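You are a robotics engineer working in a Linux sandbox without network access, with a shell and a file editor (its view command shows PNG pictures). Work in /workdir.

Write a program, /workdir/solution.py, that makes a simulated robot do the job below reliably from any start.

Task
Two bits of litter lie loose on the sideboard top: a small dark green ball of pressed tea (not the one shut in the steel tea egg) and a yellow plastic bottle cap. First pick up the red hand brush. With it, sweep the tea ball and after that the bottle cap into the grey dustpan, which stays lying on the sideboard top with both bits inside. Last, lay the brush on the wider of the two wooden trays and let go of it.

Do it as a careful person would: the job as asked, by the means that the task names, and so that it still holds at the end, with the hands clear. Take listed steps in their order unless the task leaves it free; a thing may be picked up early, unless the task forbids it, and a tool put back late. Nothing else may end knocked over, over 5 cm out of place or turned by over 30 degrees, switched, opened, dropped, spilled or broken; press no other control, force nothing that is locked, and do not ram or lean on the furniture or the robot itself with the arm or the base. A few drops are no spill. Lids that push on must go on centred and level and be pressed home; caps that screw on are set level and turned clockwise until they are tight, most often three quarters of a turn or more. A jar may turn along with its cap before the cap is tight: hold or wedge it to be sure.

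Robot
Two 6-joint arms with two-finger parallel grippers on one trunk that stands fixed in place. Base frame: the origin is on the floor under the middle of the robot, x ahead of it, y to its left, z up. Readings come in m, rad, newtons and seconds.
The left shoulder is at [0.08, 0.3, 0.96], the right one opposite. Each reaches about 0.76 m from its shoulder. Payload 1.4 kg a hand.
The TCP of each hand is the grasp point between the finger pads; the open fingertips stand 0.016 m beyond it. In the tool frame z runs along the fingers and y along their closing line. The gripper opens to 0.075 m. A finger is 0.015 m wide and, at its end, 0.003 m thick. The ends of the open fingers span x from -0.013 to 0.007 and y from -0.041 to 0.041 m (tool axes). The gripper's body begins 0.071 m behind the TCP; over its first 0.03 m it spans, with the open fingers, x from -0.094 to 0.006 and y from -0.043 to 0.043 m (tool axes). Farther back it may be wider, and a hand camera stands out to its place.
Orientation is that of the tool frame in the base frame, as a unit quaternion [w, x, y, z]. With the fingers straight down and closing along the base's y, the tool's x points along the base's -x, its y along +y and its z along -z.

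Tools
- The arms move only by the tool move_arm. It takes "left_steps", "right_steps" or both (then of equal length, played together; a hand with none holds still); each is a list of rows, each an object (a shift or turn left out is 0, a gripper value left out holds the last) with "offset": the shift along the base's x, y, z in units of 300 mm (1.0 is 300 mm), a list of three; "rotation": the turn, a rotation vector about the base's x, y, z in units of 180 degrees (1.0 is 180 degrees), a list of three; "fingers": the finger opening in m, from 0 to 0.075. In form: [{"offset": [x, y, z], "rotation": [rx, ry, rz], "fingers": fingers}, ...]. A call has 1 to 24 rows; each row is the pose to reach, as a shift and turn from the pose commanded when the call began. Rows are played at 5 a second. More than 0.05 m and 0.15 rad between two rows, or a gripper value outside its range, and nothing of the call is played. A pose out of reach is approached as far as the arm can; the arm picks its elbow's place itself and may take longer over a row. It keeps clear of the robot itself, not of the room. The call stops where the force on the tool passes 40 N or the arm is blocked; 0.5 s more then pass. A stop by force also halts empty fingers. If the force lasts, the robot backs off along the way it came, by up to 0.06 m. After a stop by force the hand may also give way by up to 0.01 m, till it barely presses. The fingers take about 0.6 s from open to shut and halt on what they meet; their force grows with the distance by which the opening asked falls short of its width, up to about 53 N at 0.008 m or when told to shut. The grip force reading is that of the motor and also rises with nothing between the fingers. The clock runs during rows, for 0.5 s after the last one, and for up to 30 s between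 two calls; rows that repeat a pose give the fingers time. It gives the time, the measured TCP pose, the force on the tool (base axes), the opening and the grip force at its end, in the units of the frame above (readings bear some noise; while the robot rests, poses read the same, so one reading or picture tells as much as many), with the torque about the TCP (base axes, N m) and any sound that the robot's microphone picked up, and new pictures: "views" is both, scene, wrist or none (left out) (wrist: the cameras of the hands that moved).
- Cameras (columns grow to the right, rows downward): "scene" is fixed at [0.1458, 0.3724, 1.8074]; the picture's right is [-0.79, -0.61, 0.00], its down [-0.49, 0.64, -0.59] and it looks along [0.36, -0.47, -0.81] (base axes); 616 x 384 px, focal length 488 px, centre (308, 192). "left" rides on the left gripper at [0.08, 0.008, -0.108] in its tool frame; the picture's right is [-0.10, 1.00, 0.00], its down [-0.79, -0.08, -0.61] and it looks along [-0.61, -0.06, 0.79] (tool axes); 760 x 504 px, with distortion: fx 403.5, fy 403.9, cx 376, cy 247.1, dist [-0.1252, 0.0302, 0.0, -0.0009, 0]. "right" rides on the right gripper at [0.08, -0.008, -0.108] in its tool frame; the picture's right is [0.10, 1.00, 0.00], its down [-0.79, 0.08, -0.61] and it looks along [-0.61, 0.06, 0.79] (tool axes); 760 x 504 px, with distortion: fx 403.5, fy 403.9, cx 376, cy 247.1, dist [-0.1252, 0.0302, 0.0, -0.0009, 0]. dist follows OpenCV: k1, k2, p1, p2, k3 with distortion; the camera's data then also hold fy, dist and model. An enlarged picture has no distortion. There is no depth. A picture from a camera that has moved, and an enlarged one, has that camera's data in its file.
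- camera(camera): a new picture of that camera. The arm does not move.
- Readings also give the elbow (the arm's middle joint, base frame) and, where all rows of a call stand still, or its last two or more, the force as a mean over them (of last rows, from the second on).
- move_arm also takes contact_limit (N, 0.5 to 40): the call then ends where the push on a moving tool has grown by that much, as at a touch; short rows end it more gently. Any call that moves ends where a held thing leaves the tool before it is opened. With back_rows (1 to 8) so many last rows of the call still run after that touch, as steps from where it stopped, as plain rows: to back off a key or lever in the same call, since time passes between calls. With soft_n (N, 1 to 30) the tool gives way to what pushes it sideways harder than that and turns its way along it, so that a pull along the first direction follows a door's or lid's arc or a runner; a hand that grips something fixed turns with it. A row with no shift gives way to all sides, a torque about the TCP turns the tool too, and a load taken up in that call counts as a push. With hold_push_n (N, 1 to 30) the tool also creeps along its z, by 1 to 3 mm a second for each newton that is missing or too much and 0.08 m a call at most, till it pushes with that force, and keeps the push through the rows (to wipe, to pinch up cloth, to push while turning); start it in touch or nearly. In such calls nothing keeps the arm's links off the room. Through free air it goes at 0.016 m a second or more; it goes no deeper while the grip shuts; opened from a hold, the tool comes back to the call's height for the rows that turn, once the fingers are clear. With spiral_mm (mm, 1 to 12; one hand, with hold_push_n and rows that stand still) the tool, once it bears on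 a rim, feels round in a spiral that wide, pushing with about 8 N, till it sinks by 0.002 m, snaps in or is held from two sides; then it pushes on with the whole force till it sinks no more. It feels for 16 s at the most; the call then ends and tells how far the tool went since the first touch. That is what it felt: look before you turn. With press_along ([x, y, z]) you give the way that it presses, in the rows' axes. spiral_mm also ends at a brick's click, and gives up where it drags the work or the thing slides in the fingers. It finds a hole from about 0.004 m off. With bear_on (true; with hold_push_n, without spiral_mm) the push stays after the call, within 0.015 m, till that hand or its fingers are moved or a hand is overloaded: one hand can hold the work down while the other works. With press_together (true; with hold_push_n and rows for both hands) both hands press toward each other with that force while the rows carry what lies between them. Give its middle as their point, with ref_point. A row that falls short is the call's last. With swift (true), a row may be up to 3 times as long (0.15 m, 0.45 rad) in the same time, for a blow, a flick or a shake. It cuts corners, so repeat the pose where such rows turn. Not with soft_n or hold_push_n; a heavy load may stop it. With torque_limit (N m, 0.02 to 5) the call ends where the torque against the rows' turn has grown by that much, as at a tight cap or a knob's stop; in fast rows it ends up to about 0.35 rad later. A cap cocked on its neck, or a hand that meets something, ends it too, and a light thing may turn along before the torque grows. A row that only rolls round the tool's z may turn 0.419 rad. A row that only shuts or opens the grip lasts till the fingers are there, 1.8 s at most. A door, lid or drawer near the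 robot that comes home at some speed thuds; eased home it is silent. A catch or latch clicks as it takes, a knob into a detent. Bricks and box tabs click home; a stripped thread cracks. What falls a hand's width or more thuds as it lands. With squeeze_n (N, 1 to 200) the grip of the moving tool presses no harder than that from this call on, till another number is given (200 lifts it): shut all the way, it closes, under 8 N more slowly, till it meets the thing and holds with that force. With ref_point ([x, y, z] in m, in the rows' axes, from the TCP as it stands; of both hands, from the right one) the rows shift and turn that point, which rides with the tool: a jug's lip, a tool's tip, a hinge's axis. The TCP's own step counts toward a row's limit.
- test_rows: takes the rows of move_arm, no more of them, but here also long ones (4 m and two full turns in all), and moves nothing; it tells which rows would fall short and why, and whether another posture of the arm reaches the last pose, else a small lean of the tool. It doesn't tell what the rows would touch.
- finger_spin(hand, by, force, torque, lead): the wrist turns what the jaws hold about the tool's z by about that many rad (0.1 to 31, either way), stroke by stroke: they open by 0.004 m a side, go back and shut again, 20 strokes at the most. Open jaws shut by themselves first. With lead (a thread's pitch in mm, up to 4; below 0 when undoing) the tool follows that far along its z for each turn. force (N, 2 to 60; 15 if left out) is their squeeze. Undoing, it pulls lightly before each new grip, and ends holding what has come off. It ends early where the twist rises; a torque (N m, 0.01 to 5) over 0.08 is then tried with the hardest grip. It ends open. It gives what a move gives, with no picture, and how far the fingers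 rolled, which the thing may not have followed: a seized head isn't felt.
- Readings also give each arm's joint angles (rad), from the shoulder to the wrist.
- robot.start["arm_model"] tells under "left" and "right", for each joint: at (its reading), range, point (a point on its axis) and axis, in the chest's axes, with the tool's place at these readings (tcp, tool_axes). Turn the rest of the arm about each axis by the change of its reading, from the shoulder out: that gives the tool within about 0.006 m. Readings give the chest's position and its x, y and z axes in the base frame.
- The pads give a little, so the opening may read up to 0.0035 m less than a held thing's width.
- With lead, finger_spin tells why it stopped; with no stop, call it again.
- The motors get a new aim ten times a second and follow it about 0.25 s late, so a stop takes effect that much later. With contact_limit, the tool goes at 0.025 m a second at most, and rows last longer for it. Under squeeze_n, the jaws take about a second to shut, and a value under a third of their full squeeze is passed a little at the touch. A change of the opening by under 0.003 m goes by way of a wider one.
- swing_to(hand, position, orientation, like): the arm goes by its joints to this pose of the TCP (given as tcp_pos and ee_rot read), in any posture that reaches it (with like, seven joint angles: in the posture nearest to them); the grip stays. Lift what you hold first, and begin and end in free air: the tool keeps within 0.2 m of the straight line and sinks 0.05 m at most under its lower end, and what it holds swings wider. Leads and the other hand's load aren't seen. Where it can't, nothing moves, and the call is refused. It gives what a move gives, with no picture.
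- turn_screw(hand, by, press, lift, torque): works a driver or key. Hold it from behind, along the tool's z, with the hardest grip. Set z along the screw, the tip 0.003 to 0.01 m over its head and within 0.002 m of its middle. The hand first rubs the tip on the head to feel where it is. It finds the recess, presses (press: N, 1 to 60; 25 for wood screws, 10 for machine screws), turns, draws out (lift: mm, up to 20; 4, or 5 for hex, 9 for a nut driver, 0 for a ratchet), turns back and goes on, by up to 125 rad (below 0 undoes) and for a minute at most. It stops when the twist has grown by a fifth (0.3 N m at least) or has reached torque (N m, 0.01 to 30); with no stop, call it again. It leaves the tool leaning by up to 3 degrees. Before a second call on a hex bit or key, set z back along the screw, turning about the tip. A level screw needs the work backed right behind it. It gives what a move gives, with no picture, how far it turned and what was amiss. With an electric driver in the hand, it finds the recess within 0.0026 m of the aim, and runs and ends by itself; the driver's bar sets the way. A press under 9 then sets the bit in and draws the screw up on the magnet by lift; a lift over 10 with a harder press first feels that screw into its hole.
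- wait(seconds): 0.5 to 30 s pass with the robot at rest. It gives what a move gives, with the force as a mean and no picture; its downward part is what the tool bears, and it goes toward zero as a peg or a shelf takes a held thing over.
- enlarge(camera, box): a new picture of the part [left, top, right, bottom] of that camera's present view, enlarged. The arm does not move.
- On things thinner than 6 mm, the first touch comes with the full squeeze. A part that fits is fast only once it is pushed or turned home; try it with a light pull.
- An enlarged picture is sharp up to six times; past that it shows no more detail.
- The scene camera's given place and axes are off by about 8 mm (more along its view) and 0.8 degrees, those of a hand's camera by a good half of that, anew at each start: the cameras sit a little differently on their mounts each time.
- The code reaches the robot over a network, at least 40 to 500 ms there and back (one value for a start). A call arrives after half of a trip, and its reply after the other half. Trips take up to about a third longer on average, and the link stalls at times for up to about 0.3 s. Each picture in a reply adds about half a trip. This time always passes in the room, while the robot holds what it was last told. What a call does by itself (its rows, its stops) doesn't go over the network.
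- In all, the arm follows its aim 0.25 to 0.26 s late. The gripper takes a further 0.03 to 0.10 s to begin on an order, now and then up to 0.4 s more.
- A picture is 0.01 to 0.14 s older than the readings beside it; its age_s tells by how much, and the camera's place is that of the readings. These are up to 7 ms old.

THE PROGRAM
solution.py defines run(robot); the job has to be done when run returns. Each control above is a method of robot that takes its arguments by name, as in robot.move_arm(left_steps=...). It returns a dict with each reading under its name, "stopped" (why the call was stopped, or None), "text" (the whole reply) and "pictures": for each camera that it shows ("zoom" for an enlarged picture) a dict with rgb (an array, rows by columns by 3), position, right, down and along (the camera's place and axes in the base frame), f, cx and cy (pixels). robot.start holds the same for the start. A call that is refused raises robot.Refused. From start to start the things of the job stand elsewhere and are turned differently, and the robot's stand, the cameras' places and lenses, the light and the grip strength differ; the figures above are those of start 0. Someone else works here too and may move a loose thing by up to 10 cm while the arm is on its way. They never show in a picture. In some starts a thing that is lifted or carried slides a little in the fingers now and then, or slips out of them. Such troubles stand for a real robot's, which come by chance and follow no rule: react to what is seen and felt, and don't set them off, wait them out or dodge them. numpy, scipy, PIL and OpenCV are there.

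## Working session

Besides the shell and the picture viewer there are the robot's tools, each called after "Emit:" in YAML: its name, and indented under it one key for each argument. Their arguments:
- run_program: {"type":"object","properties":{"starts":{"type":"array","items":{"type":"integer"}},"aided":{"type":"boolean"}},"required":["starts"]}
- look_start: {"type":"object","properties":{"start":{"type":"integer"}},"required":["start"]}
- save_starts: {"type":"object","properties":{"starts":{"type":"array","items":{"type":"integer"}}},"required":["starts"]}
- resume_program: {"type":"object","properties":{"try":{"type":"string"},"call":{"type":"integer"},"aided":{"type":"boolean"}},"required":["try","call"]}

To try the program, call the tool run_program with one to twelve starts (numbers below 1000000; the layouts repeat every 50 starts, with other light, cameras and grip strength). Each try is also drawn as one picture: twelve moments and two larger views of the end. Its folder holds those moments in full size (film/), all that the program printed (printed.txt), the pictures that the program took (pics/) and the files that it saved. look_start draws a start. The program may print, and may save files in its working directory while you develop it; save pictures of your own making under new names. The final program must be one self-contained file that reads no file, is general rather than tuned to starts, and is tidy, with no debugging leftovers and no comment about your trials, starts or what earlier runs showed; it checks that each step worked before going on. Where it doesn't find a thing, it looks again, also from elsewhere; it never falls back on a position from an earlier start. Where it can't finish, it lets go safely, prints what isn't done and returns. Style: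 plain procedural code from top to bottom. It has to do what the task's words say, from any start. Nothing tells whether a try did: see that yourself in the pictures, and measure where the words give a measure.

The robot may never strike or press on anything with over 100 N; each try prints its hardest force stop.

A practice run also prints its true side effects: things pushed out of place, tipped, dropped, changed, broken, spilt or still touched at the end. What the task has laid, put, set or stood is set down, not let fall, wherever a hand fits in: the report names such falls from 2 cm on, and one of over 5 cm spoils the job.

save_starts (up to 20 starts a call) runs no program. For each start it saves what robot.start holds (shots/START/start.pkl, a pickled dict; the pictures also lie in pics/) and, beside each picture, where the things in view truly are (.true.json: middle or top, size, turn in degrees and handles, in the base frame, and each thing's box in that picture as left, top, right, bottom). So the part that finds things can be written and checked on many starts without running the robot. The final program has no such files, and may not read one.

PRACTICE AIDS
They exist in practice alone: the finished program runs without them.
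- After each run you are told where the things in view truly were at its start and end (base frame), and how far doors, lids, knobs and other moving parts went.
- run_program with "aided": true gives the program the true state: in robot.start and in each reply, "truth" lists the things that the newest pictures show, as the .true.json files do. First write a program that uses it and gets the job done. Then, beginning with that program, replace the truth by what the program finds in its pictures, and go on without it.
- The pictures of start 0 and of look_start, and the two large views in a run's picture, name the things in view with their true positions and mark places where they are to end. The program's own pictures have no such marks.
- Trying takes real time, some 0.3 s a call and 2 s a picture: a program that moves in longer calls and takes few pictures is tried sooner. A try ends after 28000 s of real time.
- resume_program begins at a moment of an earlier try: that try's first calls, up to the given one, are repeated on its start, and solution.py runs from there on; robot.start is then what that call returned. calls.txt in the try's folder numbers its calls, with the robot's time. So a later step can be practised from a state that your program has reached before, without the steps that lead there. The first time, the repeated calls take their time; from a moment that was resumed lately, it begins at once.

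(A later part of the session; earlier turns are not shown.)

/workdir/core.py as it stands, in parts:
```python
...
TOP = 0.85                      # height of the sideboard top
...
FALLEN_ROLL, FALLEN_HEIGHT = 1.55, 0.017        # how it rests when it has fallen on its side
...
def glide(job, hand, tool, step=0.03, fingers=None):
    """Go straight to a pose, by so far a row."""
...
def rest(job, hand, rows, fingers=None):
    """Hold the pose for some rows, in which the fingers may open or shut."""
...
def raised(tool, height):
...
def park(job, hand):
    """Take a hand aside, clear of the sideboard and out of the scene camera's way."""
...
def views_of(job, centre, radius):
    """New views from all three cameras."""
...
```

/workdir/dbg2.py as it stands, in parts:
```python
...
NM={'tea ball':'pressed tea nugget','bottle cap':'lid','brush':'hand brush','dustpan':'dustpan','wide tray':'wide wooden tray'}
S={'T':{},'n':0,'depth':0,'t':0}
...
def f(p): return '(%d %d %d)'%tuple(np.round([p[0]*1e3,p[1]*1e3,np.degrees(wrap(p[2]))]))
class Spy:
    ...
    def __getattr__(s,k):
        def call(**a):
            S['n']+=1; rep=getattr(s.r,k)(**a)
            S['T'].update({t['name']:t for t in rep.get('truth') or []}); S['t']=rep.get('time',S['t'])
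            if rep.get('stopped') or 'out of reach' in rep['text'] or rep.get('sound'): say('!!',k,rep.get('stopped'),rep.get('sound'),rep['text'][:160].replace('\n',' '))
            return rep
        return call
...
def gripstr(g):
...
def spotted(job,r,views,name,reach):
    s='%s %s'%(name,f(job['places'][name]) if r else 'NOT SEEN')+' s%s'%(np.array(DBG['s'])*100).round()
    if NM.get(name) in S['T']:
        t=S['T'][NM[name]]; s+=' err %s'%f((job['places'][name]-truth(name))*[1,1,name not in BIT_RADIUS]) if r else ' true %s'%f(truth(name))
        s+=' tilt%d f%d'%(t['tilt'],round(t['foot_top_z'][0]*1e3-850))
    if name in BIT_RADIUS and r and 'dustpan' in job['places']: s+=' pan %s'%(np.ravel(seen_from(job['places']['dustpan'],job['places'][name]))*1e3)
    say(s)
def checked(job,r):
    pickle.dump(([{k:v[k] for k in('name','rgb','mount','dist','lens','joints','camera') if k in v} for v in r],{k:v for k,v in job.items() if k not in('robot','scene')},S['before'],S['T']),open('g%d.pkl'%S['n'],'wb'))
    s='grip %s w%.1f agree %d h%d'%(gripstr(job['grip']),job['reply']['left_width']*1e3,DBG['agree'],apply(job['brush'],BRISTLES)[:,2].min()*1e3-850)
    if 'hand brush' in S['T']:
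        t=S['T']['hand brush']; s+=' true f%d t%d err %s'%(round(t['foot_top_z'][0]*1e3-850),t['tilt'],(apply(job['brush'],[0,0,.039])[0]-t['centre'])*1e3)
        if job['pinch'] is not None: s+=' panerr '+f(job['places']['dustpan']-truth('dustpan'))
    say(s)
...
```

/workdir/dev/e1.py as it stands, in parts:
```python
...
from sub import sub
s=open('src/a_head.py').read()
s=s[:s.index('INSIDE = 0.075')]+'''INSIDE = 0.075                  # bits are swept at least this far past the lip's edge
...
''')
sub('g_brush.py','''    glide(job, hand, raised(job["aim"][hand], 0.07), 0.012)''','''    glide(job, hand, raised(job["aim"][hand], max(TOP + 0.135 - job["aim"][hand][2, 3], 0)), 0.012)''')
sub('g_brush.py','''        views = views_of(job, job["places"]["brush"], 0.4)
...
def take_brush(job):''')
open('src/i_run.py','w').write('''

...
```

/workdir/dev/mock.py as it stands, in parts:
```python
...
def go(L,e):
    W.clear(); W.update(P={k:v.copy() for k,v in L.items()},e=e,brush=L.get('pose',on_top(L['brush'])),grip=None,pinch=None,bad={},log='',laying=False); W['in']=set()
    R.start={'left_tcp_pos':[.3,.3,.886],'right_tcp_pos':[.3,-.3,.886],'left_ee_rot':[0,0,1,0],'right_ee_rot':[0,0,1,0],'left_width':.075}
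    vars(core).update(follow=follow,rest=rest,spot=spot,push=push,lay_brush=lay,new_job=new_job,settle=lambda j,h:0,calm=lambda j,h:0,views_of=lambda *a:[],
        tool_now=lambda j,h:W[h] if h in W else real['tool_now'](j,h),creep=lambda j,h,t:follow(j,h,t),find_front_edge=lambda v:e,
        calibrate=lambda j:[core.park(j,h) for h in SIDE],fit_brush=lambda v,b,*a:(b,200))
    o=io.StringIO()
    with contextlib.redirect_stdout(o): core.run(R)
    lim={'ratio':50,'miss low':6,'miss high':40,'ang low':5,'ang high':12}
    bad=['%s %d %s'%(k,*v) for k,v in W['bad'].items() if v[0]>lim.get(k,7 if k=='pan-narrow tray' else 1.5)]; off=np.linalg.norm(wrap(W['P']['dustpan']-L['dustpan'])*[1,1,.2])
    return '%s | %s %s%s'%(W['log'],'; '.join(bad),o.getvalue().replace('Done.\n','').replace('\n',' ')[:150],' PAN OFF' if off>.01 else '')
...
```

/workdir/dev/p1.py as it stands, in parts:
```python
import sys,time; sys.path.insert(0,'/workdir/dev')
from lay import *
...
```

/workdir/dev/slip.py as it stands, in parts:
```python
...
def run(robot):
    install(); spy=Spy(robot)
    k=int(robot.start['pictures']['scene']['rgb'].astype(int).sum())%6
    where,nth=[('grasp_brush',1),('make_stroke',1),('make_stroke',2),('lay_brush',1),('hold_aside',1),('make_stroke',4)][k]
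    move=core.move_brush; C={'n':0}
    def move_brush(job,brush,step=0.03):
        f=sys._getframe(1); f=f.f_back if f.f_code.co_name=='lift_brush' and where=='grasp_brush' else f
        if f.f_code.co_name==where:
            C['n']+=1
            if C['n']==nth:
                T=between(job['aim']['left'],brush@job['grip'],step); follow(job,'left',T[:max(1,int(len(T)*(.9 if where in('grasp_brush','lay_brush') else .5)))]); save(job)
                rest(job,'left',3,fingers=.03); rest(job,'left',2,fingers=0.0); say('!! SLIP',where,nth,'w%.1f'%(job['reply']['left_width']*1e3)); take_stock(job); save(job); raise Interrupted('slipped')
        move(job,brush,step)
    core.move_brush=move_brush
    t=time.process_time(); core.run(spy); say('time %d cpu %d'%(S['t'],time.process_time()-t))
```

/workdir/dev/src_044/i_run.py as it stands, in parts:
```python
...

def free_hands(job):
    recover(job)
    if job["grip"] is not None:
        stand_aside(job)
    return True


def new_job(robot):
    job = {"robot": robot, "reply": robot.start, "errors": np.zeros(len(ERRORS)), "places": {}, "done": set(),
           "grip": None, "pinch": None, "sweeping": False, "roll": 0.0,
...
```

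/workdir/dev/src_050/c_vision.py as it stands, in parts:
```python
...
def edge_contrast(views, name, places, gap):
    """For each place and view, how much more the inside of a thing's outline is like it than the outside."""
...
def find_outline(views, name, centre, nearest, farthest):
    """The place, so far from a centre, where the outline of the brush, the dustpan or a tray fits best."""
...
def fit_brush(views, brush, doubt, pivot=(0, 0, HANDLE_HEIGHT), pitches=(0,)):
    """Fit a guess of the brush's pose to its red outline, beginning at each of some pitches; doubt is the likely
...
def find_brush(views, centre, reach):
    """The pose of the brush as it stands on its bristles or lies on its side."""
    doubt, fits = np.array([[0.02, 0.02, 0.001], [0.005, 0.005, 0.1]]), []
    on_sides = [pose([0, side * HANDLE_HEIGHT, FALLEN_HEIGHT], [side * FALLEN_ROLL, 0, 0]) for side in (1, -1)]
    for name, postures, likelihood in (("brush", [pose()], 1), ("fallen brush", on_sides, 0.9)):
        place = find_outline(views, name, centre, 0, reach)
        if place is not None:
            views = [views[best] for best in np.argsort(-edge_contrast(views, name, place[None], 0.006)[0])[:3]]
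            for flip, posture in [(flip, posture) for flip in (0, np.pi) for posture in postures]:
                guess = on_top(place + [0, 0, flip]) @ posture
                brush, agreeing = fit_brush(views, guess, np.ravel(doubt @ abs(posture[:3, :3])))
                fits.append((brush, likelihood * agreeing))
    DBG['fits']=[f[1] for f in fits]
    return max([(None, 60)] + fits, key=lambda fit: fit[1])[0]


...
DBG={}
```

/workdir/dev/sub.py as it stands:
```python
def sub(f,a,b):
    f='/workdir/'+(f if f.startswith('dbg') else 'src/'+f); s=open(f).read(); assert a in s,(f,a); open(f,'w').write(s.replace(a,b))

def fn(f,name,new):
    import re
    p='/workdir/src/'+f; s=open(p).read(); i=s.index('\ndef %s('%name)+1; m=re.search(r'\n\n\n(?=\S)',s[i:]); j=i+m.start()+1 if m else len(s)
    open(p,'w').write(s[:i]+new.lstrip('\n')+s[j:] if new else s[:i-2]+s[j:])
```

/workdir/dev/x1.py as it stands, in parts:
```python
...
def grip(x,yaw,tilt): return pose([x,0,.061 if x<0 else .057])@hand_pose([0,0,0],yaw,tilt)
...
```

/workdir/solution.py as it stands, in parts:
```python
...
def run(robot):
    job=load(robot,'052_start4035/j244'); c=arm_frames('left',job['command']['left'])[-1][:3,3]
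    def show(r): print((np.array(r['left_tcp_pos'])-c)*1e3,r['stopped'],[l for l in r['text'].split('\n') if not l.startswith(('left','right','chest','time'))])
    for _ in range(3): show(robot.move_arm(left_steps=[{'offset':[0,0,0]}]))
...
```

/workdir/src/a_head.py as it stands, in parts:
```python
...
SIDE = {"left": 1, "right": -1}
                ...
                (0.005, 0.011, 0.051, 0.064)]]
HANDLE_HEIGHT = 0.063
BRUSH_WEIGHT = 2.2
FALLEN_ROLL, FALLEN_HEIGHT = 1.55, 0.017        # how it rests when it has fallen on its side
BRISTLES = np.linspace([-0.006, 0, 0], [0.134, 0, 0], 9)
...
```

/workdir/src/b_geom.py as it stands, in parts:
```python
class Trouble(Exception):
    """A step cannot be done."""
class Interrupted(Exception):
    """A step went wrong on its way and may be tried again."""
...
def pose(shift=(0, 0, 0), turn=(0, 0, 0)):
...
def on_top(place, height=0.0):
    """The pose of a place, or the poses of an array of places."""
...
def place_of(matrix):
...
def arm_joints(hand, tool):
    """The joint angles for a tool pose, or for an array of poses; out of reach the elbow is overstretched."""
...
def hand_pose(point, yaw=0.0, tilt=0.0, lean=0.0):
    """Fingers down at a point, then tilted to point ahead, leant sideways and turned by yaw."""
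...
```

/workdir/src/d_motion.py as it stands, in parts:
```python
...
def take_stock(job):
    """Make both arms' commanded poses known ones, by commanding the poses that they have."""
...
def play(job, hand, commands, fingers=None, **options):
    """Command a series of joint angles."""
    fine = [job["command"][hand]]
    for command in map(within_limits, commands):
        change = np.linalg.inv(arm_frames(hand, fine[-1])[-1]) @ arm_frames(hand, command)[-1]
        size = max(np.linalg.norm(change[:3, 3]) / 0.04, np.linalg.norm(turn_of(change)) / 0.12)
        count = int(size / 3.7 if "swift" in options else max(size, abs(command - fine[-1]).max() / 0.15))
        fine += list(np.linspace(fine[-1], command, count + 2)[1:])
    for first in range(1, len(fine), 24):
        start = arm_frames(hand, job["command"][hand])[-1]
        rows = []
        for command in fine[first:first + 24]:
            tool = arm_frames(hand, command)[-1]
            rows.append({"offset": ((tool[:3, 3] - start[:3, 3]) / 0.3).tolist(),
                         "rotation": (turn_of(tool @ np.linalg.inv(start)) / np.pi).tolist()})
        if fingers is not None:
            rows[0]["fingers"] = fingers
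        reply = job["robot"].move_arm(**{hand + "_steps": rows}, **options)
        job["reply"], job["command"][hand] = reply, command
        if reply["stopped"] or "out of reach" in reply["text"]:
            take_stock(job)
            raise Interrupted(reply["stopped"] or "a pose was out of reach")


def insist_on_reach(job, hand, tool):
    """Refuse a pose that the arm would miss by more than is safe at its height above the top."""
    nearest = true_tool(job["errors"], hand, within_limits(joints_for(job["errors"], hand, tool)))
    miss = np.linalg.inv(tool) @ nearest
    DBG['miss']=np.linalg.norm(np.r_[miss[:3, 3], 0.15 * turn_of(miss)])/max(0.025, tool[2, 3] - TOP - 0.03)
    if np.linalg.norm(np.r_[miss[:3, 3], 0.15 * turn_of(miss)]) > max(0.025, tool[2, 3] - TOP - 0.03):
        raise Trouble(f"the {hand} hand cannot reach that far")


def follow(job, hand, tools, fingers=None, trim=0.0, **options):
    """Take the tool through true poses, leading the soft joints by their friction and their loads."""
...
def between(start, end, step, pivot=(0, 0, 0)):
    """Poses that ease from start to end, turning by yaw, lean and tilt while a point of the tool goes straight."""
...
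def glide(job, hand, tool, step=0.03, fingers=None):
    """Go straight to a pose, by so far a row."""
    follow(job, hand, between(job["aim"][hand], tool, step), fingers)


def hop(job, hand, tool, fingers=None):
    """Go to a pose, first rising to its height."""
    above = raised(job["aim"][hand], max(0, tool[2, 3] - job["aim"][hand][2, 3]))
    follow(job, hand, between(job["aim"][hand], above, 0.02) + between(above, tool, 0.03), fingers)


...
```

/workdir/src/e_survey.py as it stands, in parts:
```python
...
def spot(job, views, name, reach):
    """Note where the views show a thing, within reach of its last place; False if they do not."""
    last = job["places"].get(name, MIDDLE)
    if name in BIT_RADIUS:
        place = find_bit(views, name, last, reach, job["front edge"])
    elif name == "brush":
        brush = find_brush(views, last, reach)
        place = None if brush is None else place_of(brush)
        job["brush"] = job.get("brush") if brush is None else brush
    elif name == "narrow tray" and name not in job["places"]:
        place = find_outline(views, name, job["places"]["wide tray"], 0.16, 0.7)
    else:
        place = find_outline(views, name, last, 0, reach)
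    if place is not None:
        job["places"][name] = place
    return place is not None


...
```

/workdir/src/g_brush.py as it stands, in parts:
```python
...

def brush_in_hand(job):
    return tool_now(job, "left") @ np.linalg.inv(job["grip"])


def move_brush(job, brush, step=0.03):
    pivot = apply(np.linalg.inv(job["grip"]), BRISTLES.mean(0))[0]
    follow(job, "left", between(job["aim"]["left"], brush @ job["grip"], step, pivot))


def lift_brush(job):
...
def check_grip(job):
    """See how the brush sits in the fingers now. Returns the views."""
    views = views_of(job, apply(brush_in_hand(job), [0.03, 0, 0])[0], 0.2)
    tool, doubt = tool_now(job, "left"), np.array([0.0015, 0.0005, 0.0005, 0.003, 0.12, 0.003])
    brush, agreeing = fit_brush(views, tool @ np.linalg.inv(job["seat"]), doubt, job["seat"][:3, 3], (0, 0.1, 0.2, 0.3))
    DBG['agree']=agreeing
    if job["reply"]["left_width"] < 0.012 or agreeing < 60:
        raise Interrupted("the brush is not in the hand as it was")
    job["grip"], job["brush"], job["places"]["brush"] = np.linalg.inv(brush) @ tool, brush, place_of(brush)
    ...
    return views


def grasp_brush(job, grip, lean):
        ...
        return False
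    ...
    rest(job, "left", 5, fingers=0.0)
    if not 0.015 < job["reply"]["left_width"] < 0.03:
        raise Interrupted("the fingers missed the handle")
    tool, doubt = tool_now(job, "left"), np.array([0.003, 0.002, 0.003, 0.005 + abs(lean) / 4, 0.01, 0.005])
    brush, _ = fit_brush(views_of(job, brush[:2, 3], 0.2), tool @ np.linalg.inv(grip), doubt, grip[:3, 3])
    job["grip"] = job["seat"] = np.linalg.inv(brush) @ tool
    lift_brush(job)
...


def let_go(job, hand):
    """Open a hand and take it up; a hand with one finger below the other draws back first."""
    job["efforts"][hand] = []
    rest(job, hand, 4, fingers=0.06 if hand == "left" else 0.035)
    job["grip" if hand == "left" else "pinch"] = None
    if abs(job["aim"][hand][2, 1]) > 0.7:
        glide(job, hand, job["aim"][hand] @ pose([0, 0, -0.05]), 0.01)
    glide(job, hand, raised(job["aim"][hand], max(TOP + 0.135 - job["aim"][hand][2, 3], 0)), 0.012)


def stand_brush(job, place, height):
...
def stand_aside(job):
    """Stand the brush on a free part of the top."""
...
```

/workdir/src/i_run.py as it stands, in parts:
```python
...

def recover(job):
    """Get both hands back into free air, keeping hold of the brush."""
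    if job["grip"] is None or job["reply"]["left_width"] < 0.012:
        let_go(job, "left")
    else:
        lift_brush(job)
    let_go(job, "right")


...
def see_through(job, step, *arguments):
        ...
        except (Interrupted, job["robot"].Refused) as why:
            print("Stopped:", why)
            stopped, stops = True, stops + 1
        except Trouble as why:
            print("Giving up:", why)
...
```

Emit:
resume_program:
  try: "052_start4035"
  call: 244
  aided: true

```text
start 4035: the program ran to its end; ended at 406 s after 6 calls; force stops 0; side effects: none; picture: runs/053_start4035/film.png
truly, at the start (base frame, m): hand brush middle [0.449, 0.191, 0.889], turned -89.0 degrees; pressed tea nugget middle [0.584, -0.011, 0.859], turned 162.0 degrees; dustpan middle [0.579, -0.407, 0.882], turned 95.0 degrees; lid middle [0.57, -0.12, 0.856], turned -90.0 degrees; wide wooden tray middle [0.739, 0.237, 0.859], turned -129.0 degrees; middle left sideboard drawer middle [0.587, -0.389, 0.715], slid to 0.0 (shut 0.0, open 0.32); far left sideboard drawer middle [0.587, 0.094, 0.715], slid to 0.0 (shut 0.0, open 0.32)
truly, at the end (base frame, m): hand brush middle [0.698, 0.238, 0.897], turned 15.0 degrees; pressed tea nugget middle [0.58, -0.363, 0.862], turned -159.0 degrees; dustpan middle [0.578, -0.405, 0.882], turned 96.0 degrees; lid middle [0.539, -0.367, 0.86], turned -82.0 degrees; wide wooden tray middle [0.739, 0.237, 0.859], turned -129.0 degrees; far left sideboard drawer middle [0.587, 0.094, 0.715], slid to 0.0 (shut 0.0, open 0.32); middle left sideboard drawer middle [0.587, -0.389, 0.715], slid to 0.0 (shut 0.0, open 0.32); narrow wooden tray middle [0.852, -0.207, 0.859], turned -105.0 degrees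; glass middle [0.948, -0.424, 0.893], turned -90.0 degrees; torn wrapper scrap middle [0.859, -0.145, 0.86], its own corners [[0.862, -0.157, 0.858], [0.843, -0.149, 0.858], [0.855, -0.142, 0.861], [0.872, -0.132, 0.858]], 100% lying open
truly, parts that move: middle left sideboard drawer slides from 0 (shut) to 320 (open) mm: 0 at the start, 0 to 0 on the way, 0 at the end; far left sideboard drawer slides from 0 (shut) to 320 (open) mm: 0 at the start, 0 to 0 on the way, 0 at the end
[-14.   1. -18.] None []
[-14.   1. -18.] None []
[-14.   1. -18.] None []
[-14.   1. -18.] None []
[-16.  -1. -23.] None []
[-16.  -1. -24.] None []
```

```bash
cd /workdir; sed -i "s/if not l.startswith(('left','right','chest','time'))/if 'reach' in l or len(l)>100/" solution.py
```

```text
(no output)
```

Emit:
resume_program:
  try: "052_start4035"
  call: 244
  aided: true

```text
start 4035: the program ran to its end; ended at 406 s after 6 calls; force stops 0; side effects: none; picture: runs/054_start4035/film.png
truly, at the start (base frame, m): hand brush middle [0.449, 0.191, 0.889], turned -89.0 degrees; pressed tea nugget middle [0.584, -0.011, 0.859], turned 162.0 degrees; dustpan middle [0.579, -0.407, 0.882], turned 95.0 degrees; lid middle [0.57, -0.12, 0.856], turned -90.0 degrees; wide wooden tray middle [0.739, 0.237, 0.859], turned -129.0 degrees; middle left sideboard drawer middle [0.587, -0.389, 0.715], slid to 0.0 (shut 0.0, open 0.32); far left sideboard drawer middle [0.587, 0.094, 0.715], slid to 0.0 (shut 0.0, open 0.32)
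truly, at the end (base frame, m): hand brush middle [0.693, 0.241, 0.897], turned 16.0 degrees; pressed tea nugget middle [0.58, -0.363, 0.862], turned -159.0 degrees; dustpan middle [0.578, -0.405, 0.882], turned 96.0 degrees; lid middle [0.539, -0.367, 0.86], turned -82.0 degrees; wide wooden tray middle [0.739, 0.237, 0.859], turned -129.0 degrees; narrow wooden tray middle [0.852, -0.207, 0.859], turned -105.0 degrees; glass middle [0.948, -0.424, 0.893], turned -90.0 degrees; torn wrapper scrap middle [0.859, -0.145, 0.86], its own corners [[0.862, -0.157, 0.858], [0.843, -0.149, 0.858], [0.855, -0.142, 0.861], [0.872, -0.132, 0.858]], 100% lying open
truly, parts that move: middle left sideboard drawer slides from 0 (shut) to 320 (open) mm: 0 at the start, 0 to 0 on the way, 0 at the end; far left sideboard drawer slides from 0 (shut) to 320 (open) mm: 0 at the start, 0 to 0 on the way, 0 at the end
[-14.   0. -18.] None []
[-14.   0. -18.] None []
[-14.   0. -18.] None []
[-14.   0. -18.] None []
[-18.  -0. -25.] None ["left hand out of reach, approached as far as the arm can: row 1 (row 1: the arm can't take that pose from this posture; short by 0.0 m and 0.07 rad)"]
[-16.  -1. -24.] None []
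```

```bash
cd /workdir; cp -r src dev/src_052; cat > /tmp/e.py <<'EOF'
import sys; sys.path.insert(0,'/workdir/dev')
from sub import *
fn('d_motion.py','between','''def between(hand, start, end, step, rider=None):
    """Poses that ease a tool from start to end, while a level frame that rides with it goes straight and turns
    by roll, pitch and yaw. The yaw goes the way round that the wrist can follow."""
    rider = hand_pose([0, 0, 0]) if rider is None else rider
    first, last = (np.r_[frame[:3, 3], Rotation.from_matrix(frame[:3, :3]).as_euler("xyz")]
                   for frame in (start @ rider, end @ rider))
    paths = []
    for rounds in (-1, 0, 1):
        way = last - first + [0, 0, 0, 0, 0, 2 * np.pi * rounds]
        count = int(max(np.linalg.norm(way[:3]), 0.3 * np.linalg.norm(way[3:])) / step)
        shares = np.cumsum([0, 0.5] + [1] * count + [0.5]) / (count + 1)
        frames = [pose(values[:3], Rotation.from_euler("xyz", values[3:]).as_rotvec())
                  for values in first + np.outer(shares, way)]
        paths.append(frames @ np.linalg.inv(rider))
    return list(min(paths, key=lambda tools: abs(np.diff(arm_joints(hand, tools), axis=0)).sum())[1:])
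''')
sub('d_motion.py','between(job["aim"][hand], tool, step)','between(hand, job["aim"][hand], tool, step)')
sub('d_motion.py','between(job["aim"][hand], above, 0.02) + between(above, tool, 0.03)','between(hand, job["aim"][hand], above, 0.02) + between(hand, above, tool, 0.03)')
fn('g_brush.py','move_brush','''def move_brush(job, brush, step=0.03):
    bristles = np.linalg.inv(job["grip"]) @ pose(BRISTLES.mean(0))
    follow(job, "left", between("left", job["aim"]["left"], brush @ job["grip"], step, bristles))
''')
sub('d_motion.py','''        reply = job["robot"].move_arm(**{hand + "_steps": rows}, **options)
        job["reply"], job["command"][hand] = reply, command
        if reply["stopped"] or "out of reach" in reply["text"]:
            take_stock(job)
''','''        reply = job["robot"].move_arm(**{hand + "_steps": rows}, **options)
        job["reply"], job["command"][hand] = reply, command
        if reply["stopped"] or "out of reach" in reply["text"]:
''')
sub('d_motion.py','raise Trouble(f"the {hand} hand cannot reach that far")','raise Interrupted(f"the {hand} hand cannot reach that far")')
sub('g_brush.py','''def brush_in_hand(job):
''','''def on_handle(job):
    """Whether the left fingers stand as far apart as the brush's handle is thick."""
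    return 0.014 < job["reply"]["left_width"] < 0.028


def brush_in_hand(job):
''')
sub('g_brush.py','if job["reply"]["left_width"] < 0.012 or agreeing < 60:','if not on_handle(job) or agreeing < AGREEING:')
sub('g_brush.py','''    if not 0.015 < job["reply"]["left_width"] < 0.03:
        raise Interrupted("the fingers missed the handle")
''','')
sub('g_brush.py','''    brush, _ = fit_brush(views_of(job, brush[:2, 3], 0.2), tool @ np.linalg.inv(grip), doubt, grip[:3, 3])
''','''    brush, agreeing = fit_brush(views_of(job, brush[:2, 3], 0.2), tool @ np.linalg.inv(grip), doubt, grip[:3, 3])
    DBG['seat']=agreeing
    if not on_handle(job) or agreeing < AGREEING:
        raise Interrupted("the fingers missed the handle")
''')
sub('c_vision.py','[(None, 60)]','[(None, AGREEING)]')
sub('a_head.py','''HANDLE_HEIGHT = 0.063
''','''AGREEING = 60                                   # so many pixels of its outline have to agree with a pose
HANDLE_HEIGHT = 0.063
''')
fn('i_run.py','recover','''def free_hands(job):
    """Get both hands back into free air, keeping hold of the brush."""
    if job["grip"] is not None and on_handle(job):
        lift_brush(job)
    else:
        let_go(job, "left")
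        park(job, "left")
    let_go(job, "right")
''')
sub('i_run.py','''    recover(job)
    if job["grip"] is not None:
        stand_aside(job)
    for hand in SIDE:
        park(job, hand)
''','''    free_hands(job)
    if job["grip"] is not None:
        stand_aside(job)
        park(job, "left")
    park(job, "right")
''')
sub('i_run.py','''                recover(job)
''','''                take_stock(job)
                free_hands(job)
''')
sub('dbg2.py',"agree %d h%d'%(gripstr(job['grip']),job['reply']['left_width']*1e3,DBG['agree'],","agree %d/%d h%d'%(gripstr(job['grip']),job['reply']['left_width']*1e3,DBG['agree'],DBG.get('seat',0),")
sub('dbg2.py',"rep['text'][:160].replace('\\n',' '))","[l for l in rep['text'].split('\\n') if 'reach' in l])")
EOF
python /tmp/e.py; sh dev/build.sh; python dev/lint.py | head -3; sed -i "s/T=between(job\['aim'\]/T=between('left',job['aim']/; s/ take_stock(job); save(job); raise/ save(job); raise/" dev/slip.py; cp dev/slip.py solution.py
cd dev; (timeout 570 python mock.py L 0 2 6 14 21 26 36 41 44 45 > /tmp/m0.txt 2>&1 &) ; timeout 560 python mock.py N 11 13 18 21 31 37 53 56 0 40 > /tmp/m1.txt 2>&1; cat /tmp/m0.txt /tmp/m1.txt
```

```text
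undefined take_stock refusal
undefined see_through why
{'laid': 3, 'seat': 4, 'command': 7, 'sweeping': 5, 'scene': 6, 'efforts': 5, 'brush': 8, 'robot': 6, 'pan holds': 3, 'lag': 2, 'places': 46, 'aim': 20, 'teal': 3, 'front edge': 7, 'reply': 6, 'pinch': 9, 'errors': 12, 'grip': 19}
0 br 441 70 -91 | G0 P85 b9 t2 b2 |  
2 br 451 312 -104 | G0G0 P90 b12 t3 b2 |  
6 br 474 158 94 | G-1G0 P90 t7 t5 b5 |  
14 br 454 205 124 | G0G0 P-3 P71 t4 t1 b4 P71 |  
21 br 346 -16 96 | G0G0 P90 t2 b4 |  
26 br 504 307 -87 | G1G0 P90 t50 b14 t4 b3 | miss high 58 grasp_brush; ang high 14 grasp_brush 
36 br 431 155 -56 | G0 P-93 P50 t19 b12 P50 | miss low 6 pinch_pan 
41 br 551 103 -177 | G3G0 P90 t5 t2 b4 b2 |  
44 br 445 118 83 | G0G0 P-89 P53 t9 t3 b7 P53 |  
45 br 517 158 76 | G-1G0 P90 t4 b4 | ratio 59 let_go; miss high 52 let_go; ang high 13 grasp_brush 
11 br 468 303 43 | G0 P-126 P-70 P39 t5 b4 P39 P-70 | miss high 40 park; miss low 9 pinch_pan 
13 br 445 39 37 | G0 P-179 P88 t6 t3 b4 b1 P88 |  
18 br 480 40 45 | G-1G0 P169 P88 t5 t2 b4 P88 | miss high 44 grasp_brush; ang high 13 grasp_brush 
21 br 464 141 56 | G0 P-109 P34 P71 t4 t2 b5 P71 P34 | miss high 56 park; ang high 13 park 
31 br 396 135 91 | G0G0 P-116 P18 P71 b13 t3 t0 b5 b2 P71 P18 | miss low 8 pinch_pan 
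37 br 564 122 -170 | G3G0 P-65 P57 t1 b2 P57 | miss low 6 pinch_pan; hands 7 <lambda> 
53 br 573 134 132 | G-3G0 P78 b12 t5 b4 | ratio 54 let_go; miss high 77 stand_aside; ang high 13 grasp_brush 
56 br 519 188 -86 | G0 P-173 P179 P167 P88 b10 t4 b4 P88 P167 P179 | miss high 50 park; miss low 17 pinch_pan 
Traceback (most recent call last):
  File "/workdir/dev/mock.py", line 78, in <module>
    for n,L,e in jobs: print(n,'br',f(L['brush']),'|',go(L,e),flush=True)
                                                      ~~^^^^^
  File "/workdir/dev/mock.py", line 63, in go
    with contextlib.redirect_stdout(o): core.run(R)
                                        ~~~~~~~~^^^
  File "/workdir/core.py", line 1387, in run
    taken = see_through(job, survey) and see_through(job, take_brush)
                                         ~~~~~~~~~~~^^^^^^^^^^^^^^^^^
  File "/workdir/core.py", line 1369, in see_through
    take_stock(job)
    ~~~~~~~~~~^^^^^
  File "/workdir/core.py", line 562, in take_stock
    job["reply"] = job["robot"].swing_to(hand=hand, position=tool[:3, 3].tolist(), orientation=quaternion)
                   ^^^^^^^^^^^^^^^^^^^^^
AttributeError: type object 'R' has no attribute 'swing_to'
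```

```bash
cd /workdir; cat > /tmp/e.py <<'EOF'
import sys; sys.path.insert(0,'/workdir/dev')
from sub import *
sub('i_run.py','''                take_stock(job)
                free_hands(job)
''','''                free_hands(job)
''')
sub('i_run.py','''            print("Stopped:", why)
''','''            print("Stopped:", why)
            take_stock(job)
''')
EOF
python /tmp/e.py; sh dev/build.sh; sed -i 's/settle=lambda j,h:0,/settle=lambda j,h:0,take_stock=lambda j:0,/' dev/mock.py; cd dev; python mock.py N 0
```

```text
0 br 569 0 128 |  | ratio 120 grasp_brush Stopped: the left hand cannot reach that far Stopped: the left hand cannot reach that far Stopped: the left hand cannot reach that far Stopped: the le
```

Emit:
run_program:
  starts: [4003,4008,4033,4035,4012,4028,4039,4043]
  aided: true

```text
start 4003: the program ran to its end; ended at 492 s after 377 calls; force stops 0; side effects: none; picture: runs/055_start4003/film.png
truly, at the start (base frame, m): hand brush middle [0.479, 0.097, 0.889], turned -58.0 degrees; pressed tea nugget middle [0.643, -0.078, 0.859], turned -154.0 degrees; dustpan middle [0.602, -0.351, 0.882], turned 89.0 degrees; lid middle [0.57, -0.07, 0.856], turned -90.0 degrees; wide wooden tray middle [0.704, 0.238, 0.859], turned 101.0 degrees; middle left sideboard drawer middle [0.587, -0.339, 0.715], slid to 0.0 (shut 0.0, open 0.32); far left sideboard drawer middle [0.587, 0.144, 0.715], slid to 0.0 (shut 0.0, open 0.32)
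truly, at the end (base frame, m): hand brush middle [0.677, 0.247, 0.897], turned -47.0 degrees; pressed tea nugget middle [0.584, -0.315, 0.862], turned -180.0 degrees; dustpan middle [0.601, -0.349, 0.882], turned 90.0 degrees; lid middle [0.603, -0.293, 0.86], turned -91.0 degrees; wide wooden tray middle [0.704, 0.238, 0.859], turned 101.0 degrees
truly, parts that move: middle left sideboard drawer slides from 0 (shut) to 320 (open) mm: 0 at the start, 0 to 0 on the way, 0 at the end; far left sideboard drawer slides from 0 (shut) to 320 (open) mm: 0 at the start, 0 to 0 on the way, 0 at the end
Stopped: slipped
Done.

start 4008: the program ran to its end; ended at 433 s after 281 calls; force stops 0; side effects: none; picture: runs/055_start4008/film.png
truly, at the start (base frame, m): hand brush middle [0.388, 0.14, 0.889], turned -85.0 degrees; pressed tea nugget middle [0.662, -0.006, 0.859], turned 129.0 degrees; dustpan middle [0.59, -0.258, 0.882], turned 90.0 degrees; lid middle [0.52, -0.02, 0.856], turned -90.0 degrees; wide wooden tray middle [0.593, 0.307, 0.859], turned 8.0 degrees; middle left sideboard drawer middle [0.537, -0.289, 0.715], slid to 0.0 (shut 0.0, open 0.32); far left sideboard drawer middle [0.537, 0.194, 0.715], slid to 0.0 (shut 0.0, open 0.32); narrow wooden tray middle [0.802, -0.107, 0.859], turned -105.0 degrees
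truly, at the end (base frame, m): hand brush middle [0.575, 0.302, 0.897], turned 9.0 degrees; pressed tea nugget middle [0.594, -0.225, 0.862], turned 142.0 degrees; dustpan middle [0.59, -0.267, 0.882], turned 90.0 degrees; lid middle [0.568, -0.21, 0.86], turned -79.0 degrees; wide wooden tray middle [0.593, 0.307, 0.859], turned 8.0 degrees; milk jug middle [0.425, -0.825, 0.9], turned 0.0 degrees
truly, parts that move: middle left sideboard drawer slides from 0 (shut) to 320 (open) mm: 0 at the start, 0 to 0 on the way, 0 at the end; far left sideboard drawer slides from 0 (shut) to 320 (open) mm: 0 at the start, 0 to 0 on the way, 0 at the end
Stopped: slipped
Done.

start 4033: the program ran to its end; ended at 355 s after 239 calls; force stops 0; side effects: none; picture: runs/055_start4033/film.png
truly, at the start (base frame, m): hand brush middle [0.492, 0.211, 0.889], turned -83.0 degrees; pressed tea nugget middle [0.674, 0.005, 0.859], turned 12.0 degrees; dustpan middle [0.64, -0.258, 0.882], turned 90.0 degrees; lid middle [0.57, -0.02, 0.856], turned -90.0 degrees; wide wooden tray middle [0.716, 0.183, 0.859], turned -172.0 degrees; middle left sideboard drawer middle [0.587, -0.289, 0.715], slid to 0.0 (shut 0.0, open 0.32); far left sideboard drawer middle [0.587, 0.194, 0.715], slid to 0.0 (shut 0.0, open 0.32)
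truly, at the end (base frame, m): hand brush middle [0.637, -0.081, 0.874], turned -2.0 degrees; pressed tea nugget middle [0.66, -0.071, 0.859], turned 2.0 degrees; dustpan middle [0.64, -0.259, 0.882], turned 90.0 degrees; lid middle [0.57, -0.02, 0.856], turned -90.0 degrees; wide wooden tray middle [0.716, 0.183, 0.859], turned -172.0 degrees
truly, parts that move: middle left sideboard drawer slides from 0 (shut) to 320 (open) mm: 0 at the start, 0 to 0 on the way, 0 at the end; far left sideboard drawer slides from 0 (shut) to 320 (open) mm: 0 at the start, 0 to 0 on the way, 0 at the end
Stopped: slipped
Stopped: the left hand cannot reach that far
Stopped: the left hand cannot reach that far
Stopped: the left hand cannot reach that far
Stopped: the left hand cannot reach that far
Giving up: stopped too often
Stopped: the left hand cannot reach that far
Stopped: the left hand cannot reach that far
Stopped: the left hand cannot reach that far
Stopped: the left hand cannot reach that far
Stopped: the left hand cannot reach that far
Giving up: stopped too often
Not done: sweep in the tea ball; sweep in the bottle cap; leave the dustpan where it lay, with both bits inside; lay the brush on the wide tray.

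start 4035: the program ran to its end; ended at 564 s after 347 calls; force stops 0; side effects: none; picture: runs/055_start4035/film.png
truly, at the start (base frame, m): hand brush middle [0.449, 0.191, 0.889], turned -89.0 degrees; pressed tea nugget middle [0.584, -0.011, 0.859], turned 162.0 degrees; dustpan middle [0.579, -0.407, 0.882], turned 95.0 degrees; lid middle [0.57, -0.12, 0.856], turned -90.0 degrees; wide wooden tray middle [0.739, 0.237, 0.859], turned -129.0 degrees; middle left sideboard drawer middle [0.587, -0.389, 0.715], slid to 0.0 (shut 0.0, open 0.32); far left sideboard drawer middle [0.587, 0.094, 0.715], slid to 0.0 (shut 0.0, open 0.32)
truly, at the end (base frame, m): hand brush middle [0.716, 0.233, 0.897], turned 22.0 degrees; pressed tea nugget middle [0.588, -0.375, 0.862], turned -177.0 degrees; dustpan middle [0.58, -0.406, 0.882], turned 96.0 degrees; lid middle [0.549, -0.382, 0.86], turned 3.0 degrees; wide wooden tray middle [0.739, 0.237, 0.859], turned -129.0 degrees
truly, parts that move: middle left sideboard drawer slides from 0 (shut) to 320 (open) mm: 0 at the start, 0 to 0 on the way, 0 at the end; far left sideboard drawer slides from 0 (shut) to 320 (open) mm: 0 at the start, 0 to 0 on the way, 0 at the end
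Stopped: slipped
Done.

start 4012: the program ran to its end; ended at 950 s after 565 calls; force stops 0; side effects: none; picture: runs/055_start4012/film.png
truly, at the start (base frame, m): hand brush middle [0.428, 0.287, 0.889], turned -106.0 degrees; pressed tea nugget middle [0.645, -0.049, 0.859], turned 18.0 degrees; dustpan middle [0.59, -0.308, 0.882], turned 90.0 degrees; lid middle [0.52, -0.07, 0.856], turned -90.0 degrees; wide wooden tray middle [0.685, 0.217, 0.859], turned -42.0 degrees; middle left sideboard drawer middle [0.537, -0.339, 0.715], slid to 0.0 (shut 0.0, open 0.32); narrow wooden tray middle [0.802, -0.157, 0.859], turned -105.0 degrees
truly, at the end (base frame, m): hand brush middle [0.673, 0.231, 0.897], turned -42.0 degrees; pressed tea nugget middle [0.556, -0.287, 0.862], turned -2.0 degrees; dustpan middle [0.59, -0.308, 0.882], turned 90.0 degrees; lid middle [0.554, -0.245, 0.86], turned -64.0 degrees; wide wooden tray middle [0.685, 0.217, 0.859], turned -42.0 degrees; milk jug middle [0.425, -0.875, 0.9], turned 0.0 degrees
truly, parts that move: middle left sideboard drawer slides from 0 (shut) to 320 (open) mm: 0 at the start, 0 to 0 on the way, 0 at the end; far left sideboard drawer slides from 0 (shut) to 320 (open) mm: 0 at the start, 0 to 0 on the way, 0 at the end
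Stopped: slipped
Done.

start 4028: the program ran to its end; ended at 660 s after 416 calls; force stops 0; side effects: none; picture: runs/055_start4028/film.png
truly, at the start (base frame, m): hand brush middle [0.423, 0.092, 0.889], turned 80.0 degrees; pressed tea nugget middle [0.613, -0.025, 0.859], turned -58.0 degrees; dustpan middle [0.504, -0.364, 0.882], turned 90.0 degrees; lid middle [0.52, -0.07, 0.856], turned -90.0 degrees; wide wooden tray middle [0.722, 0.237, 0.859], turned 123.0 degrees; middle left sideboard drawer middle [0.537, -0.339, 0.715], slid to 0.0 (shut 0.0, open 0.32); far left sideboard drawer middle [0.537, 0.144, 0.715], slid to 0.0 (shut 0.0, open 0.32); narrow wooden tray middle [0.802, -0.157, 0.859], turned -105.0 degrees
truly, at the end (base frame, m): hand brush middle [0.71, 0.245, 0.897], turned -39.0 degrees; pressed tea nugget middle [0.44, -0.306, 0.863], turned 30.0 degrees; dustpan middle [0.504, -0.364, 0.882], turned 90.0 degrees; lid middle [0.483, -0.314, 0.86], turned -55.0 degrees; wide wooden tray middle [0.722, 0.237, 0.859], turned 123.0 degrees; milk jug middle [0.425, -0.875, 0.9], turned 0.0 degrees
truly, parts that move: middle left sideboard drawer slides from 0 (shut) to 320 (open) mm: 0 at the start, 0 to 0 on the way, 0 at the end; far left sideboard drawer slides from 0 (shut) to 320 (open) mm: 0 at the start, 0 to 0 on the way, 0 at the end
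Stopped: slipped
Done.

start 4039: the program ran to its end; ended at 488 s after 376 calls; force stops 0; side effects: none; picture: runs/055_start4039/film.png
truly, at the start (base frame, m): hand brush middle [0.459, 0.25, 0.889], turned -98.0 degrees; pressed tea nugget middle [0.464, -0.083, 0.859], turned 84.0 degrees; dustpan middle [0.499, -0.304, 0.882], turned 83.0 degrees; lid middle [0.52, -0.07, 0.856], turned -90.0 degrees; wide wooden tray middle [0.727, 0.256, 0.859], turned -10.0 degrees; far left sideboard drawer middle [0.537, 0.144, 0.715], slid to 0.0 (shut 0.0, open 0.32); middle left sideboard drawer middle [0.537, -0.339, 0.715], slid to 0.0 (shut 0.0, open 0.32)
truly, at the end (base frame, m): hand brush middle [0.712, 0.259, 0.897], turned -8.0 degrees; pressed tea nugget middle [0.436, -0.24, 0.863], turned 67.0 degrees; dustpan middle [0.495, -0.309, 0.882], turned 85.0 degrees; lid middle [0.465, -0.256, 0.86], turned -159.0 degrees; wide wooden tray middle [0.727, 0.256, 0.859], turned -10.0 degrees
truly, parts that move: far left sideboard drawer slides from 0 (shut) to 320 (open) mm: 0 at the start, 0 to 0 on the way, 0 at the end; middle left sideboard drawer slides from 0 (shut) to 320 (open) mm: 0 at the start, 0 to 0 on the way, 0 at the end
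Stopped: slipped
Done.

start 4043: the program ran to its end; ended at 514 s after 269 calls; force stops 0; side effects: none; picture: runs/055_start4043/film.png
truly, at the start (base frame, m): hand brush middle [0.402, 0.111, 0.889], turned 102.0 degrees; pressed tea nugget middle [0.612, 0.011, 0.859], turned -113.0 degrees; dustpan middle [0.59, -0.258, 0.882], turned 90.0 degrees; lid middle [0.52, -0.02, 0.856], turned -90.0 degrees; wide wooden tray middle [0.682, 0.318, 0.859], turned 124.0 degrees; middle left sideboard drawer middle [0.537, -0.289, 0.715], slid to 0.0 (shut 0.0, open 0.32); far left sideboard drawer middle [0.537, 0.194, 0.715], slid to 0.0 (shut 0.0, open 0.32); narrow wooden tray middle [0.802, -0.107, 0.859], turned -105.0 degrees
truly, at the end (base frame, m): hand brush middle [0.603, 0.022, 0.88], turned 15.0 degrees; pressed tea nugget middle [0.621, -0.027, 0.859], turned -118.0 degrees; dustpan middle [0.584, -0.252, 0.882], turned 85.0 degrees; lid middle [0.524, -0.033, 0.856], turned -80.0 degrees; wide wooden tray middle [0.682, 0.318, 0.859], turned 124.0 degrees; milk jug middle [0.425, -0.825, 0.9], turned 0.0 degrees
truly, parts that move: middle left sideboard drawer slides from 0 (shut) to 320 (open) mm: 0 at the start, 0 to 0 on the way, 0 at the end; far left sideboard drawer slides from 0 (shut) to 320 (open) mm: 0 at the start, 0 to 0 on the way, 0 at the end
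Stopped: slipped
Stopped: the left hand cannot reach that far
Stopped: the left hand cannot reach that far
Stopped: the left hand cannot reach that far
Stopped: the left hand cannot reach that far
Giving up: stopped too often
Stopped: the left hand cannot reach that far
Stopped: the left hand cannot reach that far
Stopped: the left hand cannot reach that far
Stopped: the left hand cannot reach that far
Stopped: the left hand cannot reach that far
Giving up: stopped too often
Not done: sweep in the tea ball; sweep in the bottle cap; leave the dustpan where it lay, with both bits inside; lay the brush on the wide tray.
```

```bash
cd /workdir; t(){ sed -E 's/s\[(.{14})[^]]*\] /s[\1] /' runs/$1/trace.txt | cut -c1-130; }; for s in 4003 4008 4033 4035 4012 4028 4039 4043; do echo == $s; t 055_start$s | grep -A4 -m1 'SLIP' | grep -E "SLIP|brush|grasp"; done; echo; grep -ho "agree [0-9]*/[0-9]*" runs/055*/trace.txt | cut -d/ -f2 | sort -n | uniq | head -8 | tr '\n' ' '; t 055_start4012 | grep -E "SLIP|grasp|stand|plan|pinched|pushed"
```

```text
== 4003
176  !! SLIP make_stroke 4 w0.0
188  brush (517 -89 -30) s[47.  2.  0.] err (-26 -40 0) tilt90 f0
188  grasp [-55.  -3.  62.] y0 t32 l84 lean 0.0
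194   brush (517 -89 -30) s[ 88.  -9. -12.] err (-26 -40 0) tilt90 f0
== 4008
205  !! SLIP lay_brush 1 w0.0
216  brush NOT SEEN s[9. 0. 0.] true (576 295 10) tilt0 f8
222  brush (556 300 10) s[56.  0.  0.] err (-20 5 0) tilt0 f8
222  grasp [-75.   0.  61.] y0 t37 l0 lean 0.0
== 4033
122  !! SLIP make_stroke 2 w0.0
134  brush (659 -149 176) s[50. 19.  0.] err (22 -68 178) tilt97 f0
134  grasp [-55.   3.  62.] y0 t-17 l-84 lean 0.0
== 4035
244  !! SLIP lay_brush 1 w0.0
255  brush NOT SEEN s[16.  0.  0.] true (717 239 21) tilt1 f8
261  brush (724 237 21) s[68. -0.  0.] err (7 -2 0) tilt1 f8
261  grasp [-55.   0.  60.] y0 t32 l0 lean -0.3
== 4012
221   !! SLIP hold_aside 1 w0.0
== 4028
211  !! SLIP make_stroke 4 w0.0
223  brush (514 -176 -33) s[ 92.   0. -10.] err (-28 -38 0) tilt90 f0
223  grasp [-55.  -3.  62.] y0 t32 l84 lean 0.0
230   brush (514 -177 -33) s[ 71.  93. -11.] err (-28 -39 0) tilt90 f0
== 4039
161  !! SLIP make_stroke 2 w0.0
173  brush (541 -51 29) s[56.  0.  0.] err (12 -3 -1) tilt0 f0
173  grasp [-55.   0.  60.] y0 t32 l0 lean -0.3
180   brush (538 -51 29) s[57.  0.  0.] err (9 -3 -1) tilt0 f0
== 4043
138  !! SLIP make_stroke 1 w0.0
149  brush NOT SEEN s[34.  0.  2.] true (603 22 15) tilt177 f-17
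155  brush (547 65 -163) s[56. -7.  0.] err (-56 43 -178) tilt177 f-17
155  grasp [-55.  -3.  62.] y0 t-17 l84 lean 0.0

81 96 106 114 136 142 151 153  55 grasp [-55.   0.  60.] y0 t-17 l0 lean 0.0
 82 stand (442 281 -73)
 91 grasp [-75.   0.  61.] y0 t37 l0 lean 0.0
127  pinched True w2.8 [-218.   60.   38.] y-90 t23 l0
131  plan 4 tea ball (645 -47 -25) [ 55. 188.] pan (603 -123 85)
176  pushed floor -1 
185  plan 6 bottle cap (523 -66 -17) [ 57. 197.] pan (513 -160 84)
211  pushed floor 0 flick [  6. 197. 197.]
221   !! SLIP hold_aside 1 w0.0
247  pinched True w2.8 [-218.   60.   38.] y-90 t23 l0
266  grasp [-75.   0.  61.] y0 t37 l0 lean 0.0
276  grasp [-55.   3.  62.] y0 t32 l-84 lean 0.0
286  grasp [-55.   3.  62.] y180 t17 l84 lean 0.0
296  grasp [-55.  -3.  62.] y0 t32 l84 lean 0.0
306  grasp [-55.  -3.  62.] y0 t32 l84 lean 0.0
316  grasp [-55.   0.  60.] y-180 t32 l0 lean 0.0
326  grasp [-55.  -3.  62.] y0 t32 l84 lean 0.0
336  grasp [-55.   0.  60.] y-180 t32 l0 lean 0.0
346  grasp [-55.  -3.  62.] y0 t32 l84 lean 0.0
374  stand (474 6 -39)
391  grasp [-55.  -3.  62.] y0 t17 l84 lean 0.0
418  stand (449 25 -53)
428  grasp [-55.  -3.  62.] y0 t17 l84 lean 0.0
456  stand (488 44 -47)
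466  grasp [-55.   0.  60.] y-180 t32 l0 lean 0.2
477  grasp [-55.  -3.  62.] y0 t32 l84 lean 0.0
505  stand (488 1 -38)
515  grasp [-75.   0.  61.] y0 t37 l0 lean 0.0
548  stand (676 228 -42)
```

```bash
cd /workdir; for f in runs/055*/trace.txt; do grep -oE " l-?[0-9]+ w[0-9.]+ agree [0-9]+/[0-9]+" $f | awk '{split($4,a,"/"); if(a[2]!=p) printf "%s:%s ",$1,$4; p=a[2]}'; echo; done
cat > /tmp/e.py <<'EOF'
import sys; sys.path.insert(0,'/workdir/dev')
from sub import *
fn('c_vision.py','find_brush','''def find_brush(views, centre, reach, seen_before):
    """The pose of the brush as it stands on its bristles or lies on its side. If the centre is a place
    where it has been seen before, it is unlikely to have turned end for end."""
    doubt, fits = np.array([[0.02, 0.02, 0.001], [0.005, 0.005, 0.1]]), [(None, AGREEING)]
    on_sides = [pose([0, side * HANDLE_HEIGHT, FALLEN_HEIGHT], [side * FALLEN_ROLL, 0, 0]) for side in (1, -1)]
    for name, postures, likelihood in (("brush", [pose()], 1), ("fallen brush", on_sides, 0.9)):
        place = find_outline(views, name, centre, 0, reach)
        if place is not None:
            views = [views[best] for best in np.argsort(-edge_contrast(views, name, place[None], 0.006)[0])[:3]]
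            for flip, posture in [(flip, posture) for flip in (0, np.pi) for posture in postures]:
                guess = on_top(place + [0, 0, flip]) @ posture
                brush, agreeing = fit_brush(views, guess, np.ravel(doubt @ abs(posture[:3, :3])))
                turned_round = seen_before and np.cos(place[2] + flip - centre[2]) < 0
                fits.append((brush, likelihood * agreeing * (0.7 if turned_round else 1)))
    DBG['fits']=[f[1] for f in fits]
    return max(fits, key=lambda fit: fit[1])[0]
''')
sub('e_survey.py','find_brush(views, last, reach)','find_brush(views, last, reach, name in job["places"])')
fn('g_brush.py','let_go','''def let_go(job, hand):
    """Open a hand and take it up; a hand with one finger below the other draws back first."""
    if hand == "left" and job["grip"] is not None:
        job["places"]["brush"] = place_of(brush_in_hand(job))
    job["efforts"][hand], job["grip" if hand == "left" else "pinch"] = [], None
    rest(job, hand, 4, fingers=0.06 if hand == "left" else 0.035)
    if abs(job["aim"][hand][2, 1]) > 0.7:
        glide(job, hand, job["aim"][hand] @ pose([0, 0, -0.05]), 0.01)
    glide(job, hand, raised(job["aim"][hand], max(TOP + 0.135 - job["aim"][hand][2, 3], 0)), 0.012)
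''')
sub('dbg2.py',"""    if NM.get(name) in S['T']:
""","""    if name=='brush': s+=' fits%s'%np.array(DBG['fits'][1:])
    if NM.get(name) in S['T']:
""")
EOF
python /tmp/e.py; sh dev/build.sh; python dev/lint.py | head -2
```

```text
l0:183/204 l83:131/142 l0:171/291 
l0:190/163 l0:196/153 
l0:179/151 l0:171/199 l84:119/96 l83:149/81 l83:137/106 l84:182/136 l0:198/283 
l0:199/183 l0:199/208 l84:135/114 l0:160/177 
l0:150/165 
l0:217/227 l1:189/163 l0:221/223 
l0:213/206 l0:173/212 l2:207/204 l0:298/271 
l0:234/222 l0:174/198 
undefined take_stock refusal
undefined see_through why
```

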